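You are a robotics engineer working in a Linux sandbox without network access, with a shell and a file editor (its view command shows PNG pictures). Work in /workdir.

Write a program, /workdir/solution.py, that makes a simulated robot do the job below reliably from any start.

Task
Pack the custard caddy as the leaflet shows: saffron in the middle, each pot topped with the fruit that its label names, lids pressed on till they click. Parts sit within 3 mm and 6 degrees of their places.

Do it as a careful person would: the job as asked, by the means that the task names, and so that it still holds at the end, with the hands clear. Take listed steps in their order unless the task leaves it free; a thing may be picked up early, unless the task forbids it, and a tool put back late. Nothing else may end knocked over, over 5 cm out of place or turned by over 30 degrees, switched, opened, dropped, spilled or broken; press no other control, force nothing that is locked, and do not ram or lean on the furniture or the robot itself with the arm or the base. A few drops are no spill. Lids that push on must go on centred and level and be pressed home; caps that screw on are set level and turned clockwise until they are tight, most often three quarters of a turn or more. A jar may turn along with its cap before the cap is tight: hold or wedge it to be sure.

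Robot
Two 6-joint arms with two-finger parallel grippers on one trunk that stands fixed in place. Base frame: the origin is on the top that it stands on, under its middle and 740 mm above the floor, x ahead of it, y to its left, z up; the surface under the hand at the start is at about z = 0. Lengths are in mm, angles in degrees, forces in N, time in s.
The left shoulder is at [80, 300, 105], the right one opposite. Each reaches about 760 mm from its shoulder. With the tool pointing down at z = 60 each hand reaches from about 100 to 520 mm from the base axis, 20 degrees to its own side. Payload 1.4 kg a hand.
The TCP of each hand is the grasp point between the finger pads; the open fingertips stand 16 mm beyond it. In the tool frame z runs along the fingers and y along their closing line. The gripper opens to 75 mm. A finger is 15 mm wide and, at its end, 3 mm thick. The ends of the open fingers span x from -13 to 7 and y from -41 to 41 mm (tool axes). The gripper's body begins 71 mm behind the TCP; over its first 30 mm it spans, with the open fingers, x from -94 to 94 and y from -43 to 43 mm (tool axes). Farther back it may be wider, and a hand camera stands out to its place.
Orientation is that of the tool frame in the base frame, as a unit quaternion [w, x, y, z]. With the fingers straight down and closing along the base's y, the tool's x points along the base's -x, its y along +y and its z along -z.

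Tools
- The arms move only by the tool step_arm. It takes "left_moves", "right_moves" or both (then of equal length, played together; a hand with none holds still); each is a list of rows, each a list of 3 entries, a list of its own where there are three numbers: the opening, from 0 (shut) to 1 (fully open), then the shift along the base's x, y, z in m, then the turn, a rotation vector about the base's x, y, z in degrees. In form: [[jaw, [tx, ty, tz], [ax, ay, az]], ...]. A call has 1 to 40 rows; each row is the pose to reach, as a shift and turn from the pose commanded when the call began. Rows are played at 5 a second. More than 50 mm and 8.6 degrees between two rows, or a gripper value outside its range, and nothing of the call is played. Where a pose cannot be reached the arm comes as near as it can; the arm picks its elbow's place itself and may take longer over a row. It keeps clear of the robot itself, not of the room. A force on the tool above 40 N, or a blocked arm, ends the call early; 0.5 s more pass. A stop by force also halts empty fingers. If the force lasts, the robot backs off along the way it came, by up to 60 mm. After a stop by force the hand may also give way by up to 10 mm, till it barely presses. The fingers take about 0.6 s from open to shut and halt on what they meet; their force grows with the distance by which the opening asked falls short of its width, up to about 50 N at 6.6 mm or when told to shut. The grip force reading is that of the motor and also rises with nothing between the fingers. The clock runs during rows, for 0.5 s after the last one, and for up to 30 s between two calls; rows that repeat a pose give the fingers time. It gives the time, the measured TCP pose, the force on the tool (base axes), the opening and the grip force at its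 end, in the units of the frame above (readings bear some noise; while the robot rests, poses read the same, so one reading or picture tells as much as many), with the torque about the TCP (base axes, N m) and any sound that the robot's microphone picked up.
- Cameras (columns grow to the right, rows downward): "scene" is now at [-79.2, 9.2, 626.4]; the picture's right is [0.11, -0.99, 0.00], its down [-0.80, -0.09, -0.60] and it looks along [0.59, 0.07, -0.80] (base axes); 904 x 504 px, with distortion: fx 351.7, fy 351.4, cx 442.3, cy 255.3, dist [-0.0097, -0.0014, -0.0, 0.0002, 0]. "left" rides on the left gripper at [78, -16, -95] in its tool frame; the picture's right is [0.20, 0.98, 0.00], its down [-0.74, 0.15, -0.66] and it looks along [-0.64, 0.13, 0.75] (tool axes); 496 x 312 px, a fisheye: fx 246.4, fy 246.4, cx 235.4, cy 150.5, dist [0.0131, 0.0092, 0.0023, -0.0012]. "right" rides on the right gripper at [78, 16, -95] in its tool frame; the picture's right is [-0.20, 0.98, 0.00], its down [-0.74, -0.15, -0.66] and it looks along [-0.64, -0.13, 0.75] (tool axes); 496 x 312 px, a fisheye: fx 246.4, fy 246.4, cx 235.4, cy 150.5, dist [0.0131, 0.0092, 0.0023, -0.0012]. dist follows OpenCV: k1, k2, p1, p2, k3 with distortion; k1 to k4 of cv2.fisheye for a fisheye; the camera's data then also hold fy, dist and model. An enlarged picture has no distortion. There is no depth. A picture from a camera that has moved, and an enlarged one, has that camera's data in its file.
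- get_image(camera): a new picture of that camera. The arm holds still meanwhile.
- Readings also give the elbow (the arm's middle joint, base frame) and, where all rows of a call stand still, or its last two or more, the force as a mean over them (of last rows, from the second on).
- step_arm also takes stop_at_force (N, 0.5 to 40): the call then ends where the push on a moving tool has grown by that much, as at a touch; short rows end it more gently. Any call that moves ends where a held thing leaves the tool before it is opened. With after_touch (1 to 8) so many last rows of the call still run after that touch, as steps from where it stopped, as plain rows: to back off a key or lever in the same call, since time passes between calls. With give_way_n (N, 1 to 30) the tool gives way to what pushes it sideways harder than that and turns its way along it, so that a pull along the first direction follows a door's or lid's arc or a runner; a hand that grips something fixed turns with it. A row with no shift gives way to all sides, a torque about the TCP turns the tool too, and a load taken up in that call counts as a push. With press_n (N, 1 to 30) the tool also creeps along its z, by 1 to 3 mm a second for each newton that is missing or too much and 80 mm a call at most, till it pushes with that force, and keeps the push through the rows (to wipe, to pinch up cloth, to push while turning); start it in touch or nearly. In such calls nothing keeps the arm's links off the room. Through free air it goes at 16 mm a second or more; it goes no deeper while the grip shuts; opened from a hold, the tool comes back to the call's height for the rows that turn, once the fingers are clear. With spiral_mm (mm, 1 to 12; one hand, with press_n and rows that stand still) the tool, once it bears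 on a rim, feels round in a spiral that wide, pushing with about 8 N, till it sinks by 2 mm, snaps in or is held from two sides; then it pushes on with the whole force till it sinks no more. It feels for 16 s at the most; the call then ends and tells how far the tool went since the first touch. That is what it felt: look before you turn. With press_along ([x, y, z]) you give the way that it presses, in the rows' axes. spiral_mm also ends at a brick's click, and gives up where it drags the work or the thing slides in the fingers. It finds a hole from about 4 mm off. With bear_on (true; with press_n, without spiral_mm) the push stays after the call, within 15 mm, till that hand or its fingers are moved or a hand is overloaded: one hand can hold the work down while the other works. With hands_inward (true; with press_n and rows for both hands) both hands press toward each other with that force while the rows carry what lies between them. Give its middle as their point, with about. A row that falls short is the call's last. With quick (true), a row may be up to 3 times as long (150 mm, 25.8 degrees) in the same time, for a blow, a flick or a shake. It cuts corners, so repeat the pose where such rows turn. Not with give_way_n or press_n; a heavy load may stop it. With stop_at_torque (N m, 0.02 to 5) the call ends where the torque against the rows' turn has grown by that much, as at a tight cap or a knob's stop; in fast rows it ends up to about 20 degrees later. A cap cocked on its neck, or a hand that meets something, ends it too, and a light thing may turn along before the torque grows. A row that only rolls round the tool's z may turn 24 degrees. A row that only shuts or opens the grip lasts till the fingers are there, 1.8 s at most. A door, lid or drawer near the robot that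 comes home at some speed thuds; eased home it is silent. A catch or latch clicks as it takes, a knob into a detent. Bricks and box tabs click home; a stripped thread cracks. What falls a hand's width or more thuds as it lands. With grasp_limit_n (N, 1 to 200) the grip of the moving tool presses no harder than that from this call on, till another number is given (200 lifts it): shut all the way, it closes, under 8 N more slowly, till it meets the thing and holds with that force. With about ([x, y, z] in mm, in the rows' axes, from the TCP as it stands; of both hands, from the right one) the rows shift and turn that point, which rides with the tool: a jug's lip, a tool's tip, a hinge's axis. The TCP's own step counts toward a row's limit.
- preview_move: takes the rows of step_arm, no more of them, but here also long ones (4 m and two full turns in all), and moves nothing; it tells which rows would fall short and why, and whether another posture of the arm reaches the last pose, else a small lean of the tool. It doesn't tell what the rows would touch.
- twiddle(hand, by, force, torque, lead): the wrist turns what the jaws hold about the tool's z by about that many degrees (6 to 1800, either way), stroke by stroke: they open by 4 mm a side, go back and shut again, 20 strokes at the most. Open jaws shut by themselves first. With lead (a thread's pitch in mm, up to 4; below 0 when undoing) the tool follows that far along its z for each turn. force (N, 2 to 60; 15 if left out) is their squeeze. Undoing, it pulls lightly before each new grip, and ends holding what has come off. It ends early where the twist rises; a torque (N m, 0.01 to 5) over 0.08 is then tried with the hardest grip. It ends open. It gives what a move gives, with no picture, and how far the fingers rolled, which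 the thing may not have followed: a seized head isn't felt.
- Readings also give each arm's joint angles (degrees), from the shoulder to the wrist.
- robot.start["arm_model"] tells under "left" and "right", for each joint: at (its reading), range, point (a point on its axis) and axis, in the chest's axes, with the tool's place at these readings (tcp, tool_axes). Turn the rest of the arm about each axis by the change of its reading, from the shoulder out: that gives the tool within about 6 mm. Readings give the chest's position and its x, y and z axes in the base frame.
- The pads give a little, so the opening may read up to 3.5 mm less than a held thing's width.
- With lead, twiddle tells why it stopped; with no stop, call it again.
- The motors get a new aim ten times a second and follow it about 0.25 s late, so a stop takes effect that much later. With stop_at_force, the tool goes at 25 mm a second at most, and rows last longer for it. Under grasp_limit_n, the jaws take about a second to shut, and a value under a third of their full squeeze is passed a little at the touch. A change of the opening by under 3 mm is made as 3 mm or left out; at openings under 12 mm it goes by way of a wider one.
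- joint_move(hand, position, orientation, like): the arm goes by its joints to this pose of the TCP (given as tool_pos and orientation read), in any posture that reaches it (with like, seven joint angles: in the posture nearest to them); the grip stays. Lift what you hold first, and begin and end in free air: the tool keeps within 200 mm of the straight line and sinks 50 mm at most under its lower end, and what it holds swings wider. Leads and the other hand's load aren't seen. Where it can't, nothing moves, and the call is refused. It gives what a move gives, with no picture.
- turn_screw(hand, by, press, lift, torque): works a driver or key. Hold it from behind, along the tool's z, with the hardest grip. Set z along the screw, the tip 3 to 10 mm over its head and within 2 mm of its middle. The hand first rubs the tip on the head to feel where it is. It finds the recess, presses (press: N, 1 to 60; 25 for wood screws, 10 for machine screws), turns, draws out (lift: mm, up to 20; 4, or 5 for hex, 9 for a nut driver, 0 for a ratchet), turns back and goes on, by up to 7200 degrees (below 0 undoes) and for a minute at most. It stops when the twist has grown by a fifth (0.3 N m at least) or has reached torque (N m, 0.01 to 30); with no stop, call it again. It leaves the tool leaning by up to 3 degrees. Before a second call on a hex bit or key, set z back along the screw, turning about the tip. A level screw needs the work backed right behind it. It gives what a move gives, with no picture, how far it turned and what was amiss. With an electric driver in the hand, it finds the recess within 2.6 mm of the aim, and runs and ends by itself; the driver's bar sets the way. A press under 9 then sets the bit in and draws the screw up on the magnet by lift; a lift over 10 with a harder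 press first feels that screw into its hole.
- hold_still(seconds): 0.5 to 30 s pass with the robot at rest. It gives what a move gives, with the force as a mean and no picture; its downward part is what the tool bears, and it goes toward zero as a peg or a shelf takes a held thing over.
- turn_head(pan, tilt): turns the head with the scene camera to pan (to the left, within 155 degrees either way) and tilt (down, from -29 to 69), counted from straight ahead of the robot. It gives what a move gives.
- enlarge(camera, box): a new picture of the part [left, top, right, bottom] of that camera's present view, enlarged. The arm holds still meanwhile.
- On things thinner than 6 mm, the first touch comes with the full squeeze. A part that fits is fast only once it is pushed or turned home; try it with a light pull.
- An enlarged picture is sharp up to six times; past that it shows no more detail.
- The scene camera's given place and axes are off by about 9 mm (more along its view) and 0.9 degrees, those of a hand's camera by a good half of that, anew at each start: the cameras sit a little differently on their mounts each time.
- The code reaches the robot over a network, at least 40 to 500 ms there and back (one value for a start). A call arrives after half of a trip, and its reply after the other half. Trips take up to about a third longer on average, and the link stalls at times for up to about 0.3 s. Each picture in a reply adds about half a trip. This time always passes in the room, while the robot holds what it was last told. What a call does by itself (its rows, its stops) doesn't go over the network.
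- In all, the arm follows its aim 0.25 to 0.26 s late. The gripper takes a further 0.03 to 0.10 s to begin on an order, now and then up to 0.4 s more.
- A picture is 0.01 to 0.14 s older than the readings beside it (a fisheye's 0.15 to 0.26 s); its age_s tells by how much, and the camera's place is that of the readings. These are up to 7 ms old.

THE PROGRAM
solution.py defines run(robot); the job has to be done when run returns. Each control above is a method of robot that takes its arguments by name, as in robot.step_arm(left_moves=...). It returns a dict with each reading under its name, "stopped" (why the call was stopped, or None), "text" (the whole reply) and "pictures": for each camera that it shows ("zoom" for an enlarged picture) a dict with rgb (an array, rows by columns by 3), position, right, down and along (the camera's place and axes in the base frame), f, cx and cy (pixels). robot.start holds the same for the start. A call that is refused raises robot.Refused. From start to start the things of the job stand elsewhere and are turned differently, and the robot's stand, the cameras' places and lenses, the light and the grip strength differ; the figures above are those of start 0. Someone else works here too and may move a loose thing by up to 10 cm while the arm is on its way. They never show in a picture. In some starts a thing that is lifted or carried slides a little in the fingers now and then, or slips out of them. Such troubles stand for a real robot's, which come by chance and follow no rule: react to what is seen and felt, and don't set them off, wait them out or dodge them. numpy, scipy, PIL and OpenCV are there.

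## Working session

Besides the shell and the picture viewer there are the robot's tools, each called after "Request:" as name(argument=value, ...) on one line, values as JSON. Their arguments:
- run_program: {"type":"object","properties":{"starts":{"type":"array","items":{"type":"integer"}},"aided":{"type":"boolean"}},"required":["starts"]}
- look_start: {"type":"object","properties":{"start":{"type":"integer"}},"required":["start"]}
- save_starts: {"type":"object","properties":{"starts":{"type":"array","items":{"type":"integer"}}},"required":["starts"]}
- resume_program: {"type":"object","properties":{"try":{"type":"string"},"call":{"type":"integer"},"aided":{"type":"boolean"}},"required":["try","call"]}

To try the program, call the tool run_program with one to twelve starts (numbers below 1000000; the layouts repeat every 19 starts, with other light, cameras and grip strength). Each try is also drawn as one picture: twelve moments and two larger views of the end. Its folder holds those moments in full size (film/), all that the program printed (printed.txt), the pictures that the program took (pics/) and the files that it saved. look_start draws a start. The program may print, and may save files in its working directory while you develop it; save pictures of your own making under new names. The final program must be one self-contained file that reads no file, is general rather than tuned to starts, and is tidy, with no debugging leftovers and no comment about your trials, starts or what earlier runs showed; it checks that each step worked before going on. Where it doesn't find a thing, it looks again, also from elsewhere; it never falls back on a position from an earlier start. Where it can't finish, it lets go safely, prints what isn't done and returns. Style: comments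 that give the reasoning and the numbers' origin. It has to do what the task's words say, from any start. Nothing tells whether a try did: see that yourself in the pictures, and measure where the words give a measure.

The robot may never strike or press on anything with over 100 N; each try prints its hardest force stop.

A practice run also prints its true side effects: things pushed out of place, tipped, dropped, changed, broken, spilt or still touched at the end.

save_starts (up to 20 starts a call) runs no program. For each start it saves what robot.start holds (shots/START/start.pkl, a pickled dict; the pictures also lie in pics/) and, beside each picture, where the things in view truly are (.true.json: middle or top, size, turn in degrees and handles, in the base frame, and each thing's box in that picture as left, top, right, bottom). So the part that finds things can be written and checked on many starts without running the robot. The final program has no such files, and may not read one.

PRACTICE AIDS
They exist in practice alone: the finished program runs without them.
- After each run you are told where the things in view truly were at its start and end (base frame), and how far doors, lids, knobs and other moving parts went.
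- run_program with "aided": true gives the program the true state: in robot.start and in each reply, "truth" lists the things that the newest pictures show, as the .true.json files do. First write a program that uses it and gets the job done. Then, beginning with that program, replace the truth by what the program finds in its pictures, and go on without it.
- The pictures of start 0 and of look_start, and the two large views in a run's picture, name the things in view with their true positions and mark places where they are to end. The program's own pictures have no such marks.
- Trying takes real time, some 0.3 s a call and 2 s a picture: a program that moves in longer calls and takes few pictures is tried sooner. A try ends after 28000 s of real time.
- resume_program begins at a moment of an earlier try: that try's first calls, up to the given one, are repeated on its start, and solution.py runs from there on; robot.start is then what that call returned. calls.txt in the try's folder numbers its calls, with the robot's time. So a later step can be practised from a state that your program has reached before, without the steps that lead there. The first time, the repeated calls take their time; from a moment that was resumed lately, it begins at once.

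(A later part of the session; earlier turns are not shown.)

```bash
cd /workdir && cat src/60_room.py src/70_survey.py
```

```text
# ---------------------------------------------------------------------------
# What is known to stand on the table, and ways through it.
# ---------------------------------------------------------------------------

TRAVEL_MARGIN = 16.0


class Thing:
    def __init__(self, shape, T):
        self.shape, self.pose = shape, T

    @property
    def middle(self):
        return place_of(self.pose, self.shape.solid.middle)

    @property
    def cloud(self):
        return place_of(self.pose, self.shape.solid.cloud)


ROBOT_PARTS = [Thing(Post, pose())] + [Thing(Plate, pose(p=foot)) for foot in FOOT.values()]


def clearance(tools, points, things):
    """For each tool pose, the least distance of its points from the table and the things."""
    world = place_of(tools, points)
    least = world[..., 2].min(-1)
    for thing in things:
        # Only points within 40 mm of a thing's bounds are worth measuring; more is ample anyway.
        cloud = thing.cloud
        near = np.all((world > cloud.min(0) - 40) & (world < cloud.max(0) + 40), -1)
        distance = np.full(near.shape, 40.0)
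        distance[near] = thing.shape.solid.distance(place_of(inv(thing.pose), world[near]))
        least = np.minimum(least, distance.min(-1))
    return least


def own_room(model, tools, points):
    """How far the hand's points stay from its upper arm, whose axis the robot keeps 50 mm from."""
    link = model.foot @ link_poses(model.joints_for(tools))[1]
    local = place_of(inv(link) @ tools, points) - JOINT_AT[1]
    local[..., 2] -= np.clip(local[..., 2], 0, UPPER_ARM)
    return norm(local).min(-1) - 50


def way_between(model, start, goal, points, things):
    """The most direct path of joint readings that keeps a margin; None if all would hit something.

    Detours rise at both ends. They may also swing outward, for the hand to turn near its own
    shoulder, or inward, to pass the leaflet.
    """
    def margin_of(tools):
        return min(clearance(tools, points, things).min(), own_room(model, tools, points).min() + 12)

    ends = model.tool_at(np.array([start, goal]))
    at_ends, heights = margin_of(ends), ends[:, 2, 3]
    outward = unit((ends[:, :3, 3] - model.foot[:3, 3]) * [1, 1, 0])
    detours = sorted(zip(*grid([0, 40, -40, 80, -80, -130], [0, 15, 30, 50, 75, 110, 150])),
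                     key=lambda detour: 1.5 * abs(detour[0]) + detour[1])
    best, best_margin = None, min(at_ends, 0) - 8
    for detour in [None] + detours:
        stations = [start, goal]
        if detour:
            raised = shifted(ends, UP * (heights.max() + detour[1] - heights)[:, None])
            between = np.array([raised[0], *shifted(raised, detour[0] * outward), raised[1]]) if detour[0] else raised
            stations[1:1] = np.clip(model.joints_for(between), JOINT_LOW, JOINT_HIGH)
        path = np.vstack([np.linspace(a, b, 2 + int(abs(b - a).max() / (2 * DEG)))[1:]
                          for a, b in zip(stations, stations[1:])])
        margin = margin_of(model.tool_at(path))
        if margin > best_margin + 0.5:
            best, best_margin = path, margin
        if margin >= min(TRAVEL_MARGIN, at_ends - 1):
            break
    log("way", best_margin, at_ends)
    return best


def outlooks(model, point, distances, things, room, upward=0.0):
    """Tool poses with `room` around the hand, from which its camera sees a point.

    The point lies straight ahead, or `upward` by that angle in the picture, away from the fingers.
    """
    azimuth = np.arctan2(*(point - model.foot[:3, 3])[1::-1])
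    heading, lean, roll, distance = grid(np.arange(-90, 91, 22.5) * DEG + azimuth, np.arange(-30, 41, 14) * DEG,
                                         np.array([-24, 0, 24]) * DEG, distances)
    tools = pose(tool_axes(heading, lean) @ rot_about(X, roll))
    sights = tools @ model.mount @ pose(rot_about(X, upward))
    tools[:, :3, 3] = point - distance[:, None] * sights[:, :3, 2] - sights[:, :3, 3]
    tools, points = tools[model.slack(tools) > 2 * DEG], hand_points(FULL_OPENING, model.mount)
    return tools[(own_room(model, tools, points) > 10) & (clearance(tools, points, things) > room)]


# ---------------------------------------------------------------------------
# Finding everything with the scene camera. Its enlarged pictures are redrawn as
# one view straight down from the same eye, in which the table has one scale.
# ---------------------------------------------------------------------------

# The stretch of table that the arms can reach, and a little more (far left and near right).
TABLE = np.array([[640.0, 700, 0], [90, -700, 0]])
MAP_SCALE = 1.5
LOOKING_DOWN = np.stack([-Y, -X, -UP], 1)


def top_view(views):
    eye = views[0].eye
    cx, cy = MAP_SCALE * (TABLE[0] - eye)[1::-1]
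    size = tuple(int(v) for v in MAP_SCALE * (TABLE[0] - TABLE[1])[1::-1])
    top = View({"rgb": np.zeros((size[1], size[0], 3), np.uint8), "f": MAP_SCALE * eye[2], "cx": cx, "cy": cy},
               pose(LOOKING_DOWN, eye))
    top.hidden[:] = 1
    for view in views:
        warp = top.projection @ np.linalg.inv(view.projection)
        cv2.warpPerspective(view.rgb, warp, size, top.rgb, borderMode=cv2.BORDER_TRANSPARENT)
        cv2.warpPerspective(view.hidden, warp, size, top.hidden, borderMode=cv2.BORDER_TRANSPARENT)
    return top


def against_table(view):
    """Each pixel's colour, counted against the white of the table."""
    colours = view.colours(1.5)
    return colours - np.median(colours[::5, ::5][view.hidden[::5, ::5] == 0], 0)


def disc(radius):
    return cv2.getStructuringElement(cv2.MORPH_ELLIPSE, (2 * int(radius) + 1,) * 2)


def coloured(view):
    """Deep shadows can be as yellow as 0.2; the apple's flesh in full light has only 0.17."""
    light, red, yellow = cv2.split(against_table(view))
    mask = (red > 0.17) | (yellow > np.clip(0.15 - 0.25 * light, 0.11, 0.25))
    return (mask & (view.hidden == 0)).astype(np.uint8)


def custard_map(view):
    light, red, yellow = cv2.split(against_table(view))
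    return 0.6 * ((yellow > 0.35) & (red < 0.5)).astype(np.float32)


def lid_map(view):
    """The lids are bluer than what lies around them, by about 0.1."""
    blue = -against_table(view)[..., 1:].sum(2)
    around = np.clip(128 + 400 * blue, 0, 255).astype(np.uint8)
    around[cv2.dilate(coloured(view) | view.hidden, disc(4)) > 0] = 128
    return np.clip((blue - (cv2.medianBlur(around, 181) - np.float32(128)) / 400) / 0.06, -0.3, 1)


def caddy_guesses(view, gaps):
    """The four ways in which the caddy could fill the largest patch of colour with its gaps closed."""
    mask = cv2.medianBlur(cv2.morphologyEx(coloured(view), cv2.MORPH_CLOSE, disc(gaps * MAP_SCALE / 2)), 41)
    depth = cv2.distanceTransform(np.pad(mask, 1), cv2.DIST_L2, 5)[1:-1, 1:-1]
    # The patch's core is free of the smaller things that touch it in the picture.
    count, labels = cv2.connectedComponents((depth >= 0.55 * depth.max()).astype(np.uint8))
    pixels = np.argwhere(labels == labels.flat[np.argmax(depth)])[:, ::-1]
    centre, _, angle = cv2.minAreaRect(view.point_at_height(pixels, 0.7 * CADDY_TOP)[:, :2].astype(np.float32))
    return standing(*centre, 0, (angle + np.arange(4) * 90) * DEG)


def straight_edges(view, z, yaw_range):
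    """For each yaw: a frame, and maps of the edges along its y and along its x at height z.

    A map's cell [i, j] lies at (2 i, 2 j) mm in the frame.
    """
    grey = view.colours(1.5)[..., 0].copy()
    plain = 1 - cv2.dilate(coloured(view) | view.hidden, disc(5)).astype(np.float32)
    cells = np.stack(np.meshgrid(np.arange(0.0, 700, 2), np.arange(0.0, 1400, 2), 0.0, indexing="ij"), -1)[:, :, 0]
    for yaw in yaw_range:
        frame = standing(*TABLE.mean(0)[:2], z, yaw) @ pose(p=(-350, -700, 0))
        at = view.project(place_of(frame, cells)).astype(np.float32)
        level = cv2.remap(grey, at, None, cv2.INTER_LINEAR, borderMode=cv2.BORDER_REPLICATE)
        free = cv2.remap(plain, at, None, cv2.INTER_LINEAR)
        # Sharp lines count, soft shadows and grain don't: bends of the brightness, averaged along them.
        yield frame, *(free * np.tanh(abs(cv2.blur(cv2.Sobel(level, -1, *order, ksize=1), run)) / 0.04)
                       for order, run in (((0, 2), (7, 1)), ((2, 0), (1, 7))))


def find_leaflet(view, caddy):
    """The card's foot is the longest straight line behind the caddy."""
    best = (0.0, None)
    for frame, lines, _ in straight_edges(view, 0, np.arange(-14, 14.1, 0.7) * DEG):
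        lines = cv2.blur(lines, (int(Leaflet.solid.half[1]), 1), borderType=cv2.BORDER_CONSTANT)
        lines[:int(place_of(inv(frame), caddy[:3, 3])[0] + 110) // 2] = 0
        i, j = np.unravel_index(np.argmax(lines), lines.shape)
        if lines[i, j] > best[0]:
            best = lines[i, j], frame @ pose(rot_about(Y, Leaflet.lean), (2 * i, 2 * j, 0))
    return [Thing(Leaflet, best[1])] if best[0] > 0.4 else []


def find_boards(view):
    """The boards are as white as the table; their four sides are sought together."""
    long, short = (int(h) for h in Board.solid.half[:2])
    found = []
    for frame, along_y, along_x in straight_edges(view, 7, np.arange(-16, 16.1, 1) * DEG):
        along_y, along_x = cv2.dilate(along_y, np.ones((3, 1))), cv2.dilate(along_x, np.ones((1, 3)))
        along_y, along_x = cv2.blur(along_y, (long, 1)), cv2.blur(along_x, (1, short))
        total = sum(np.roll(along_y, k * short // 2, 0) + np.roll(along_x, k * long // 2, 1) for k in (-1, 1)) / 4
        for _ in range(2):
            i, j = np.unravel_index(np.argmax(total), total.shape)
            found.append((total[i, j], frame @ standing(2 * i, 2 * j, -7, 90 * DEG)))
            total[:, max(j - long, 0):j + long] = 0
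    boards = []
    for score, T in sorted(found, key=lambda f: -f[0]):
        if score > 0.3 and len(boards) < 2 and all(norm(b.middle - T[:3, 3]) > 240 for b in boards):
            boards.append(Thing(Board, T))
    return boards


def lift_needed(part, T, supports):
    """How far a part must rise to lie on the table and the given boxes, not in or over them."""
    points = place_of(T, part.hull.cloud)
    floor = np.zeros(len(points))
    for thing in supports:
        solid = thing.shape.solid
        over = np.all(abs(place_of(inv(thing.pose), points) - solid.middle)[:, :2] < solid.half[:2] - 2, 1)
        floor[over] = np.maximum(floor[over], 2 * solid.half[2])
    return (floor - points[:, 2]).max()


def laid_down(part, T, eye, supports):
    """The pose slid along the line of sight until the part rests on something."""
    sight = eye - place_of(T, part.solid.middle)
    for _ in range(3):
        T = shifted(T, sight / sight[2] * lift_needed(part, T, supports))
    return T


def resting_guesses(part, view, point, supports, rests):
    """Poses that put a part on the line of sight to a point; at a board's edge it may lean."""
    middle, leans = view.point_at_height(view.project(point), part.solid.middle[2] + 5), [np.eye(3)]
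    for thing in [] if part.rolls else supports:
        local = place_of(inv(thing.pose), middle) - thing.shape.solid.middle
        beyond = abs(local[:2]) - thing.shape.solid.half[:2]
        # The edge bears the part somewhere between its middle and its rim.
        slant = np.arcsin(min(2 * thing.shape.solid.half[2] / (1.6 * part.solid.half[0]), 0.6))
        for k in np.flatnonzero((beyond > -12) & (beyond.max() < 2 * part.solid.half[0])):
            leans.append(rot(slant * np.sign(local[k]) * np.cross(UP, thing.pose[:3, k])))
    return np.array([laid_down(part, pose(lean @ R, middle - lean @ R @ part.solid.middle), view.eye, supports)
                     for lean in leans for R in rests])


def overlap(view, part, T, patch):
    """Intersection over union of a part's silhouette and a patch (a convex polygon of pixels)."""
    outline = cv2.convexHull(view.project(place_of(T, part.hull.cloud)).astype(np.float32))
    common = cv2.intersectConvexConvex(outline, patch)[0]
    return common / (cv2.contourArea(outline) + cv2.contourArea(patch) - common)


def likeness(view, tint, part, T):
    """How well the hues of the faces that show agree with the picture, from 0 to 1."""
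    hull = part.hull
    sight = unit(place_of(inv(T), view.eye) - hull.centres)
    weights = hull.areas * np.maximum(np.sum(sight * hull.planes[:, :3], 1), 0)
    pixels = view.project(place_of(T, 0.85 * hull.centres + 0.15 * part.solid.middle))
    weights = weights * view.shows(pixels)
    seen = cv2.remap(tint, pixels[None].astype(np.float32), None, cv2.INTER_LINEAR)[0]
    wanted = hull.colours[:, 1:]
    misfit = norm(seen - wanted) / (0.06 + 0.3 * norm(wanted))
    return weights @ np.exp(-0.5 * misfit ** 2) / (weights.sum() + 1e-9)


def find_large(part, count, view, evidence, supports):
    """Pots or lids: fitted at the peaks of a map, each hiding what it explains from the next.

    They are sought upright first, and only if some are missing in any attitude.
    """
    found, small = [], dict(dsize=None, fx=1 / 3, fy=1 / 3, interpolation=cv2.INTER_AREA)
    for rests, spots in ((part.rests[:1], 6), (part.rests[1:], 2)):
        left = evidence.copy()
        for _ in range(count + 6):
            smooth = cv2.GaussianBlur(cv2.resize(left * (view.hidden == 0), **small), (0, 0), 5 * MAP_SCALE)
            if len(found) == count or smooth.max() < 0.4:
                break
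            peak = 3 * np.array(np.unravel_index(np.argmax(smooth), smooth.shape)[::-1]) + 1
            cv2.circle(left, peak.tolist(), int(18 * MAP_SCALE), 0, -1)
            guesses = resting_guesses(part, view, view.point_at_height(peak, 0), supports, rests)
            best = fit(part, shifted(guesses[:, None], ring(7, 0, spots)), view,
                       lambda T: part.lying_leeway(T, 5, 7))
            if best.score > 0.47 and best.shown > 0.5:
                found.append(Thing(part, laid_down(part, best.pose, view.eye, supports)))
                view.hide(place_of(found[-1].pose, part.hull.cloud), 1.5)
    return found


def find_small(parts, view, supports):
    """Each patch of colour is tried as each part; the best matches are handed out first."""
    tint = against_table(view)[..., 1:].copy()
    mask = cv2.morphologyEx(coloured(view), cv2.MORPH_OPEN, disc(4 * MAP_SCALE))
    patches = [cv2.convexHull(c).astype(np.float32)
               for c in cv2.findContours(mask, cv2.RETR_EXTERNAL, cv2.CHAIN_APPROX_SIMPLE)[0]]
    matches = []
    for k, patch in enumerate(patches):
        moments = cv2.moments(patch)
        point = view.point_at_height(np.array([moments["m10"], moments["m01"]]) / moments["m00"], 0)
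        for part in parts:
            def worth(T):
                return overlap(view, part, T, patch) * likeness(view, tint, part, T)
            guesses = sorted(resting_guesses(part, view, point, supports, part.rests), key=worth)[-5:]
            if worth(guesses[-1]) > 0.1:
                fits = [fit(part, T, view, part.lying_leeway(T, 3, 10)) for T in guesses]
                matches += [(f.score * worth(f.pose), k, part, f.pose) for f in fits]
    found, used = [], set()
    for value, k, part, T in sorted(matches, key=lambda m: -m[0]):
        if value > 0.1 and not {k, part} & used:
            used |= {k, part}
            found.append(Thing(part, laid_down(part, T, view.eye, supports)))
    return found


def find_fallen(part, view, tint, caddy, packed):
    """The best Fit of a part in one of the caddy's wells or pots, or lying anywhere on its top.

    The caddy is as colourful as the parts, so it is covered with guesses; the hues weed them out.
    """
    x, y = grid(np.arange(-102.0, 103, 12), np.arange(-102.0, 103, 12))
    guesses = caddy.pose @ np.concatenate([resting(part, part.rests[::2], spot)
                                           for spot in np.stack([x, y, CADDY_TOP + 0 * x], 1)])
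    guesses = guesses[clearance(guesses, part.hull.cloud[::4], packed) > -6]
    seats = [caddy.pose @ seat_in_caddy(part, well) @ pose(R)
             for well in (*WELLS, "middle") for R in part.rests if R[2, 2] > 0.9]

    def hues(T):
        return 1.0 if part is LID else likeness(view, tint, part, T)

    guesses = seats + sorted(guesses, key=lambda T: -hues(T) - 0.1 * T[2, 2])[:300 if part is LID else 80]
    fits = [fit(part, T, view, part.leeway(T, (5, 5, 3), 8)) for T in guesses]
    log("fallen", view, part, fits, [hues(f.pose) for f in fits])
    return max(fits, key=lambda f: f.score * f.shown * hues(f.pose))


class Head:
    """The scene camera. The head is turned once and stays so, and so its calibration holds.

    The caddy stands flat on the table and shows its pose to a fraction of a millimetre. The
    frame used from then on is the one in which it first stood where this camera saw it.
    """

    def __init__(self, robot):
        robot.turn_head(pan=0, tilt=56)
        self.lens = Lens(robot, "scene")
        self.camera = camera_pose(robot.get_image(camera="scene")["pictures"]["scene"])
        self.calibrated = False

    def tiles(self):
        """Eight enlargements that cover the table at about 2 pixels a millimetre."""
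        pixels = self.lens.pixels(self.camera, block(TABLE[1] + 60 * Y, TABLE[0] - 60 * Y + 40 * UP, 2000))
        low, high = np.maximum(pixels.min(0), 0), np.minimum(pixels.max(0), self.lens.size)
        step = (high - low) / (4, 2)
        return [self.lens.enlarge(low + step * k - 2, low + step * k + step + 2)
                for k in np.stack(grid(range(4), range(2)), 1)]

    def overview(self, tiles):
        return top_view([View(tile, self.camera) for tile in tiles])

    def find_caddy(self, tiles, shape, earlier):
        """It is sought where it last stood, then by its colour, then so across the grey of lids."""
        view = self.overview(tiles)
        for guesses in earlier + [caddy_guesses(view, gaps) for gaps in (0, 60)]:
            found = fit(shape, guesses, view, freedom((6, 6, 4), (0.5, 0.5, 3)), tries=2)
            if found.score > 0.4:
                break
        else:
            raise Trouble("the caddy isn't in view")
        close = View(self.lens.picture(self.camera, place_of(found.pose, 1.1 * shape.solid.cloud)), self.camera)
        seen = fit(shape, found.pose, close, freedom(3, 0.7)).pose
        x, y, _ = close.point_at_height(close.project(seen[:3, 3]), 0)
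        T = standing(x, y, 0, yaw_of(seen))
        if not self.calibrated:
            self.camera, self.calibrated = T @ inv(seen) @ self.camera, True
        return T
```

```bash
cd /workdir && cat src/80_plan.py; sed -n 1,250p src/90_job.py
```

```text
# ---------------------------------------------------------------------------
# Choosing a hand, a grip and where to set a part down. Costs have no unit; an
# easy carry costs about 4.
# ---------------------------------------------------------------------------

FINGERTIP = 16.5
# How far back from a grip the hand looks at a part, and how far it rises afterwards.
LOOK_FAR, LOOK_NEAR, LIFT = 95.0, 48.0, 40.0
RELAY_COST = 9.0
HEADINGS, LEANS = np.arange(0, 360, 15), np.arange(-180, 180, 7.5)
# On the table a part may be let go this far from level (degrees): all of them then rock back.
TILTS = np.arange(-4, 5) * 7.5


def backed(tool, distance):
    return tool @ pose(p=-distance * UP)


def tilt_cost(degrees):
    return (degrees / 7.5) ** 2


def effort(model, tools, opening, things, taking=False, strict=True, least_room=1.2):
    """A cost for each tool pose, infinite where the hand can't work.

    It grows with the lean of the hand, with the slope of the closing line, near the joints'
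    limits and near other things. The hand leaves straight up; when `taking` it comes in along
    its fingers. Plans are `strict`, which leaves a reserve for how the grip turns out.
    """
    shape, tools = tools.shape[:-2], tools.reshape(-1, 4, 4)
    cost = np.full(len(tools), np.inf)
    lean, slope = np.pi - tilt_of(tools), abs(np.arcsin(tools[:, 2, 1]))
    k = np.flatnonzero((lean < (53 if strict else 65) * DEG) & (slope < 37 * DEG))
    if len(k):
        way = [tools[k], shifted(tools[k], 20 * UP), shifted(tools[k], LIFT * UP)]
        way = np.array(way + [backed(tools[k], d) for d in (20, LOOK_NEAR) if taking])
        slack = model.slack(way).min(0) + (0 if strict else 3 * DEG)
        k, way, slack = k[slack > 0], way[:, slack > 0], slack[slack > 0]
    if len(k):
        points = hand_points(opening, model.mount)
        room = np.minimum(clearance(way, points, things), own_room(model, way, points)).min(0)
        cost[k] = np.where(room > least_room, (lean[k] / (24 * DEG)) ** 2 + (slope[k] / (12 * DEG)) ** 2
                           + 3 * np.exp(-slack / (7 * DEG)) + 8 * np.exp(-room / 3.5), np.inf)
    return cost.reshape(shape)


class Hold:
    """A way to hold a part, with its grips (tool poses in the part's frame) by heading and lean.

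    The fingers close on `width` with `force`, around the point `height` up the part's axis,
    and their tips reach `reach` past it. They come in `spare` wider than the part, and open by
    `play` to let it go, `drop` above its seat.
    """

    def __init__(self, part, spare, raised, least_room, width, force, height, reach, play, drop, headings=HEADINGS):
        self.width, self.force, self.play, self.drop, self.least_room = width, force, play, drop, least_room
        self.height, self.opening = height, min(width + spare, FULL_OPENING)
        self.allowed = np.isin(HEADINGS, headings)
        axes = tool_axes(HEADINGS[:, None] * DEG, LEANS * DEG)
        # From the side the part is gripped about its middle, from below as far past that.
        middle = part.solid.middle[2]
        point = (middle + (height + raised - middle) * np.cos(LEANS * DEG))[:, None] * UP
        self.grips = pose(axes, point - (FINGERTIP - reach) * axes[..., 2])

    def taking(self, model, T, things):
        cost = np.full(self.grips.shape[:2], np.inf)
        cost[self.allowed] = effort(model, T @ self.grips[self.allowed], self.opening, things,
                                    taking=True, least_room=self.least_room)
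        return cost

    def leaving(self, model, goal, things):
        tools = shifted(goal.pose, self.drop * UP * goal.final) @ self.grips
        cost = effort(model, tools, self.width + self.play, things)
        if goal.any_spin:
            cost = np.broadcast_to(cost.min(0), cost.shape)
        if not goal.final:
            cost = np.min([np.roll(cost, round(tilt / 7.5), 1) + tilt_cost(tilt) for tilt in TILTS], 0)
        return cost


def holds(part, *sizes):
    """The usual hold first; for tight places, fingers nearly shut, higher up, and at last brushing."""
    return [Hold(part, *fit_in, *sizes)
            for fit_in in ((20, 0, 1.2), (8, 0, 1.2), (8, 3, 1.2), (8, 6, 1.2), (6, 3, -1.5))]


# Fruit dents from 7 N on, and at 15 N a lid goes 3 mm out of round. The apple is best taken by its
# flat ends; across, only friction holds it. Pots and tin are pushed a little past their seats,
# which the soft arm takes up.
#                     width, force, height, reach, play, drop
HOLDS = {TIN: holds(TIN, 36, 20, 33, 7, 12, -1.5),
         POT: holds(POT, 56, 20, 37, 12, 12, -1.5),
         LID: holds(LID, 59, 4, 16, 10, 10, 2.5),
         BANANA: holds(BANANA, 29, 3, 10, 4.5, 4.5, 1.5),
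         GRAPE: holds(GRAPE, 23, 3, 11, 5.5, 7, 1),
         STRAWBERRY: holds(STRAWBERRY, 30, 3, 14.5, 5.5, 5, 1),
         APPLE: sorted(holds(APPLE, 36, 3, 11.5, 3, 6, 5, (90, 270)) + holds(APPLE, 22, 3, 7, 3, 7, 1.5, (0, 180)),
                       key=lambda hold: hold.least_room < 0)}


class Goal:
    """Where a part is to be left: its seat if `final`, else a stop on the way."""

    def __init__(self, T, any_spin, final=False):
        self.pose, self.any_spin, self.final = T, any_spin, final


class Move:
    """One carry; its cost includes that of the carries that have to follow."""

    def __init__(self, cost=np.inf, arm=None, hold=None, grip=None, goal=None):
        self.cost, self.arm, self.hold, self.grip, self.goal = cost, arm, hold, grip, goal

    def __lt__(self, other):
        return self.cost < other.cost


def free_spots(things, near):
    """A few flat places with room for a part and a hand, the nearest first."""
    x, y = grid(np.arange(180.0, 481, 15), np.arange(-480.0, 481, 15))
    spots, room = np.stack([x, y, 0 * x], 1), np.full(len(x), np.inf)
    for thing in things:
        local = place_of(inv(thing.pose), spots + 5 * UP)
        if thing.shape is Board:
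            beyond = (abs(local[:, :2]) - Board.solid.half[:2]).max(1)
            spots[beyond < 0, 2] = 2 * Board.solid.half[2]
            room = np.minimum(room, abs(beyond) + 20)
        else:
            room = np.minimum(room, thing.shape.solid.distance(local))
    chosen = []
    for k in np.argsort(norm(spots - near) + 3 * np.maximum(75 - room, 0)):
        if room[k] > 52 and len(chosen) < 6 and all(norm(spots[k] - s) > 90 for s in chosen):
            chosen.append(spots[k])
    return chosen


def resting(part, R, spot):
    """Poses with these attitudes that have the part's middle over a spot and its lowest point on it."""
    lowest = (R[..., 2, :] @ part.hull.cloud.T).min(-1)
    return pose(R, spot - R @ part.solid.middle * [1, 1, 0] - lowest[..., None] * UP)


def plan(arms, thing, hold, seat, things):
    """The best next Move that brings a thing to its seat, or nearer to that.

    Set down on the way, a part can be stood up, turned, gripped anew or handed to the other
    arm. Where it can't be stood up at once, it is first laid on its side in a better direction.
    """
    part, options = thing.shape, []

    def offer(goal, further):
        options.append((goal, [further + hold.leaving(arm.model, goal, things) for arm in arms]))

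    def taking(T):
        return [hold.taking(arm.model, T, things) for arm in arms]

    def best(costs):
        totals = [(a + b, arm, goal) for goal, leaving in options for a, b, arm in zip(costs, leaving, arms)]
        total, arm, goal = min(totals, key=lambda t: t[0].min())
        return Move(total.min(), arm, hold, hold.grips.reshape(-1, 4, 4)[np.argmin(total)], goal)

    # Of grips that are about as good, the one nearest to how the hand stands is taken.
    first = [cost + 0.5 * norm(step_between(arm.tool, thing.pose @ hold.grips)[..., 3:])
             for cost, arm in zip(taking(thing.pose), arms)]
    if np.min(first) == np.inf:
        return Move()
    offer(seat, 0.0)
    spots = free_spots(things, (thing.middle + 2 * seat.pose[:3, 3]) / 3)
    stages = [(UPRIGHT[None] if seat.any_spin else yaws(8), RELAY_COST + 3)]
    if tilt_of(thing.pose) > 45 * DEG:
        stages.append((yaws(8, ON_SIDE), np.inf))
    for attitudes, good_enough in stages:
        if best(first).cost < good_enough:
            break
        for stop in [T for spot in spots for T in resting(part, attitudes, spot)]:
            further = RELAY_COST + best(taking(stop)).cost
            if further + 1 < best(first).cost:
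                offer(Goal(stop, seat.any_spin), further)
    return best(first)


def way_to_leave(model, load, goal, things):
    """The pose in which to leave a held part at a goal, given how it sits in the fingers."""
    part, hold = load.thing.shape, load.hold
    spins = np.arange(0, 360, 5) if goal.any_spin else np.array([0] if goal.final else [-10, 0, 10])
    poses, more = goal.pose @ pose(rot_about(UP, spins * DEG)), 0.0
    if not goal.final:
        lowest = place_of(goal.pose, part.hull.cloud)[:, 2].min()
        spot = np.r_[place_of(goal.pose, part.solid.middle)[:2], lowest]
        closing = (poses @ inv(load.grasp))[:, :3, 1]
        poses = resting(part, rot(TILTS[:, None, None] * DEG * closing) @ poses[:, :3, :3], spot)
        more = tilt_cost(TILTS)[:, None]
    # If the fingers come down on the caddy a little early, the part slides in the rest of the way.
    tools = shifted(poses, max(hold.drop, 3) * UP * goal.final) @ inv(load.grasp)
    cost = more + effort(model, tools, hold.width + hold.play, things, strict=False, least_room=-1.5)
    return poses.reshape(-1, 4, 4)[np.argmin(cost)] if cost.min() < np.inf else None


# ---------------------------------------------------------------------------
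# The job.
# ---------------------------------------------------------------------------

FRUITS = {"apple": APPLE, "banana": BANANA, "strawberry": STRAWBERRY, "grape": GRAPE}
# The leaflet draws the apple's skin and the strawberry's tip toward the caddy's +y.
TURNED_AS_DRAWN = (APPLE, STRAWBERRY)
NEEDED = {TIN: 1, POT: 4, LID: 4, **{fruit: 1 for fruit in FRUITS.values()}}
# The robot itself ends a call at 40 N.
PRESS_FORCES = (12, 17, 21, 24, 27, 30, 33, 36)


def log(*a):
    pass


class Load:
    """A thing in the fingers. `grasp` is its pose in the tool's frame, `taken` that at the grip."""

    def __init__(self, thing, hold, grasp, opening):
        self.thing, self.hold, self.grasp, self.taken, self.opening = thing, hold, grasp, grasp, opening


class Job:
    def __init__(self, robot):
        self.robot, self.head = robot, None
        self.arms = [Arm(robot, "left"), Arm(robot, "right")]
        self.caddy, self.fixed, self.loose, self.packed = None, ROBOT_PARTS, [], {}
        self.bumps, self.silent = [], set()

    # --- what is where ---

    def around(self, *without):
        things = self.fixed + self.loose + [self.caddy] + list(self.packed.values())
        return [t for t in things if t is not None and t not in without]

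    @property
    def boards(self):
        return [t for t in self.fixed if t.shape is Board]

    def caddy_shape(self):
        return Caddy([well for part, well in self.packed if part in (TIN, POT)])

    def seat(self, part, well):
        return self.caddy.pose @ seat_in_caddy(part, well)

    def over_caddy(self, thing):
        return Caddy.solid.distance(place_of(inv(self.caddy.pose), thing.middle) * [1, 1, 0]) < 1

    def move_caddy(self, T):
        for thing in filter(self.over_caddy, self.loose):
            thing.pose = T @ inv(self.caddy.pose) @ thing.pose
        self.caddy = Thing(Caddy, T)
        for (part, well), thing in self.packed.items():
            thing.pose = self.seat(part, well)

    def hide_packed(self, view):
        for thing in self.packed.values():
            view.hide(place_of(thing.pose, thing.shape.hull.cloud), 1.5)
        return view

    def missing(self, part):
        return NEEDED.get(part, 1) - sum(thing.shape is part for thing in self.around())

    def sweep(self, view, margin):
        """Adds the missing parts that a top view shows beside the known things."""
        for thing in self.around(*ROBOT_PARTS, *self.boards):
            view.hide(thing.cloud, margin)
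        self.loose += find_large(POT, self.missing(POT), view, custard_map(view), self.boards)
        self.loose += find_small(list(filter(self.missing, (TIN, *FRUITS.values(), LEMON))), view, self.boards)
        self.loose += find_large(LID, self.missing(LID), view, lid_map(view), self.boards)

    def survey(self):
        """Finds everything anew with the scene camera; only what is known to lie on the caddy is kept."""
        self.head = self.head or Head(self.robot)
        tiles = self.head.tiles()
        self.move_caddy(self.head.find_caddy(tiles, self.caddy_shape(), [self.caddy.pose] if self.caddy else []))
        view = self.head.overview(tiles)
        leaflet = find_leaflet(view, self.caddy.pose)
        for thing in leaflet:
            view.hide(thing.cloud, 6)
        self.fixed = ROBOT_PARTS + leaflet + find_boards(view)
        self.loose = list(filter(self.over_caddy, self.loose))
        self.sweep(view, 2)
        # Of two things that touch in the picture, the second shows once the first is known.
        if any(map(self.missing, NEEDED)):
            self.sweep(view, 2)
        log("survey", self)

    def search(self):
        """Seeks what is still missing with the hands' cameras: on the caddy, then all over the table."""
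        places = [(arm, self.caddy.middle) for arm in self.arms]
        places += [(self.arms[int(y < 0)], np.array([x, y, 0]))
                   for y, x in zip(*grid([-90, -290, -490, 90, 290, 490], [230, 450]))]
        for arm, point in places:
            if not any(map(self.missing, NEEDED)):
                break
            self.look_down_on(arm, point, [300, 340])
            if point[2]:
                self.follow_caddy(arm)
            view = arm.look(point + ring(160, 0))
            self.sweep(top_view([view]), 8)
            if point[2]:
                self.search_caddy(view)
            log("search", self, view)

    def search_caddy(self, view):
        fingers = view.hidden.copy()
        view.hide(self.caddy.cloud)
        tint, view.plain = against_table(view)[..., 1:].copy(), False
        for part in filter(self.missing, NEEDED):
            view.hidden = fingers.copy()
            for thing in self.around(*self.fixed, self.caddy):
                if thing.shape is not POT or part in (POT, TIN):
                    view.hide(place_of(thing.pose, thing.shape.hull.cloud), 1.5)
            found = find_fallen(part, view, tint, self.caddy, list(self.packed.values()))
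            if found.score > 0.45:
                self.loose.append(Thing(part, found.pose))

    def sight_caddy(self, arm, shift, turn, tries=2):
        """The caddy as this arm's camera sees it now, past what is packed and what is held."""
        T = self.caddy.pose
        view = self.hide_packed(arm.look(place_of(T, block((-110, -115, CADDY_TOP), (110, 110, CADDY_TOP + 0.1), 30))))
        for thing in self.loose:
            view.hide(place_of(thing.pose, thing.shape.hull.cloud), 1.5)
        found = fit(self.caddy_shape(), T, view, freedom(shift, turn, lever=view.eye - T[:3, 3]), tries)
        log("caddy", view, self.caddy_shape(), found, T)
        if found.score < 0.45:
            raise Trouble("the caddy isn't where it was")
        return found.pose

    def follow_caddy(self, arm):
        """Takes the caddy to be where the hand sees it, so that the arm's own errors cancel."""
        self.move_caddy(self.sight_caddy(arm, 2, 0.6))

    def calibrate(self, arm):
        """Finds the camera's place from the fingers, and the arm's errors from eight views of the caddy."""
        view = arm.look(place_of(arm.tool, finger_points(arm.opening)[:72]))
        view.camera, view.hidden = np.eye(4), 0 * view.hidden
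        guess = inv(arm.model.mount)
        fingers = fit(Fingers(arm.opening), guess, view, freedom(6, 0.5, lever=-guess[:3, 3]), tries=4)
        sightings = []
        while len(sightings) < 8:
            tools = outlooks(arm.model, self.caddy.middle, [240, 320], self.around(), 39)
            tools = tools[tools[:, 2, 3] > 130]
            joints = arm.model.joints_for(tools)
            # Each view is as unlike the earlier ones as can be; the inner joints count for more.
            novelty = [norm((joints - q) * [2, 1.5, 1.5, 1, 1, 0.5]) for q, _ in sightings]
            self.travel(arm, tools[np.argmax(np.min(novelty, 0) if novelty else arm.model.slack(tools))])
            seen = self.sight_caddy(arm, *((8, 3, 4) if len(sightings) < 2 else (3, 0.8)))
            sightings.append((arm.q, self.caddy.pose @ inv(seen) @ arm.camera))
            arm.model = arm.model.calibrated(sightings, fingers if fingers.score > 0.5 else None)
        arm.calibrated = True
        log("calibrated", arm, fingers, sightings)

    # --- getting about ---

    def check(self, arm, went_through):
        """After a move: the load is still there, and nothing stopped the arm."""
        load = arm.load
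        if load:
            load.thing.pose = arm.tool @ load.grasp
            if arm.opening < load.opening - 6:
                arm.load = None
                self.loose.remove(load.thing)
                log("slip", arm, load)
                raise Trouble("the %s slipped out of the fingers" % load.thing.shape.name)
        if not went_through:
            raise Trouble("the %s arm was stopped: %s" % (arm.side, arm.reply["stopped"] or "something is in its way"))

    def go(self, arm, joints):
        points, held = hand_points(max(arm.jaw, arm.opening), arm.model.mount), arm.load and arm.load.thing
        if held:
            points = np.vstack([points, place_of(arm.load.grasp, held.shape.solid.cloud)])
        path = way_between(arm.model, arm.q, joints, points, self.around(held))
        if path is None:
            raise Trouble("the %s arm finds no free way" % arm.side)
        self.check(arm, arm.follow(path, CARRY_PACE if held else FREE_PACE))

    def travel(self, arm, tool):
        for other in self.arms:
            if other is not arm:
                self.park(other)
        self.go(arm, arm.model.joints_for(tool))

    def park(self, arm):
        if abs(arm.q - REST[arm.side]).max() > 4 * DEG:
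            self.go(arm, REST[arm.side])

    # --- measuring parts with a hand's camera ---

    def look_at(self, arm, thing, margin):
        """A close View. The hand's shadow spoils the hues, so any change of colour counts as an edge."""
        view = arm.look(thing.middle + BALL * (norm(thing.shape.solid.half[1:]) + margin))
        view.plain = False
        return view

    def inspect(self, arm, thing, wide, any_way_round=True):
        """Measures a loose thing, searching more widely if it has to. Its height is known the better over the caddy."""
        part, (height, doubt) = thing.shape, (0.5, 0.03) if self.over_caddy(thing) else (2.0, None)
        view = self.look_at(arm, thing, 22 if wide else 8)
        guesses = thing.pose[None]
        if wide and any_way_round and not self.over_caddy(thing):
            rests = part.rests[:1] if part.spins and tilt_of(thing.pose) < 45 * DEG else part.rests
            guesses = np.concatenate([guesses, resting_guesses(part, view, thing.middle, self.boards, rests)])
            view.plain = True
        shift, turn = (4, 8) if wide else (1.5, 3)
        fits = [fit(self.shown(thing), T, view, part.lying_leeway(T, shift, turn, height), 2, doubt) for T in guesses]
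        found = max(fits, key=lambda f: f.score * f.shown + (leafiness(view, f.pose) if part is STRAWBERRY else 0))
        log("inspect", view, part, found, thing.pose)
        if found.is_real(view) and (wide or found.score > 0.45):
            thing.pose = found.pose
        elif not wide:
            self.inspect(arm, thing, True, False)
        else:
            self.loose.remove(thing)
            raise Trouble("the %s isn't where it was" % part.name)

    def shown(self, thing):
        sunk = self.over_caddy(thing) and thing.pose[2, 3] < CADDY_TOP - 5
        return Sunk(thing.shape) if sunk and thing.shape in (TIN, POT) else thing.shape

    def check_grasp(self, arm):
        """Measures how the held part sits in the fingers: as it did before, unless it is seen to have slid."""
        load, part = arm.load, arm.load.thing.shape
        view = self.look_at(arm, load.thing, 7)
        guess, axes = arm.tool @ load.taken, arm.tool[:3, :3]
        shape = part
        if part in (BANANA, LID):
            shape = Squeezed(part, load.taken[1, :3], min((arm.opening + 0.5) / load.hold.width, 1))
        found = fit(shape, guess, view, part.leeway(guess, (0.7, 0.7, 0.7), (1, 2.5, 1.5), axes), tries=2)
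        slid = fit(shape, guess, view, part.leeway(guess, (3, 1.5, 5), (2, 8, 4), axes), tries=4)
        log("slid", found.score, slid.score)
        if slid.score > found.score + 0.1 and slid.is_real(view):
            found, load.taken = slid, inv(arm.tool) @ slid.pose
        log("in hand", view, part, found, guess, shape)
        if not found.is_real(view):
            raise Trouble("the %s doesn't sit in the fingers as it should" % part.name)
        load.thing.pose, load.grasp = found.pose, inv(arm.tool) @ found.pose

    def home_in(self, arm, look, wanted, within):
        """Corrects until a picture from that very place agrees as well; false if the hand is blocked."""
        for _ in range(4):
            if not arm.settle(wanted(), within):
                return False
            look()
            if arm.miss(wanted()) < 1.3 * within:
                break
```

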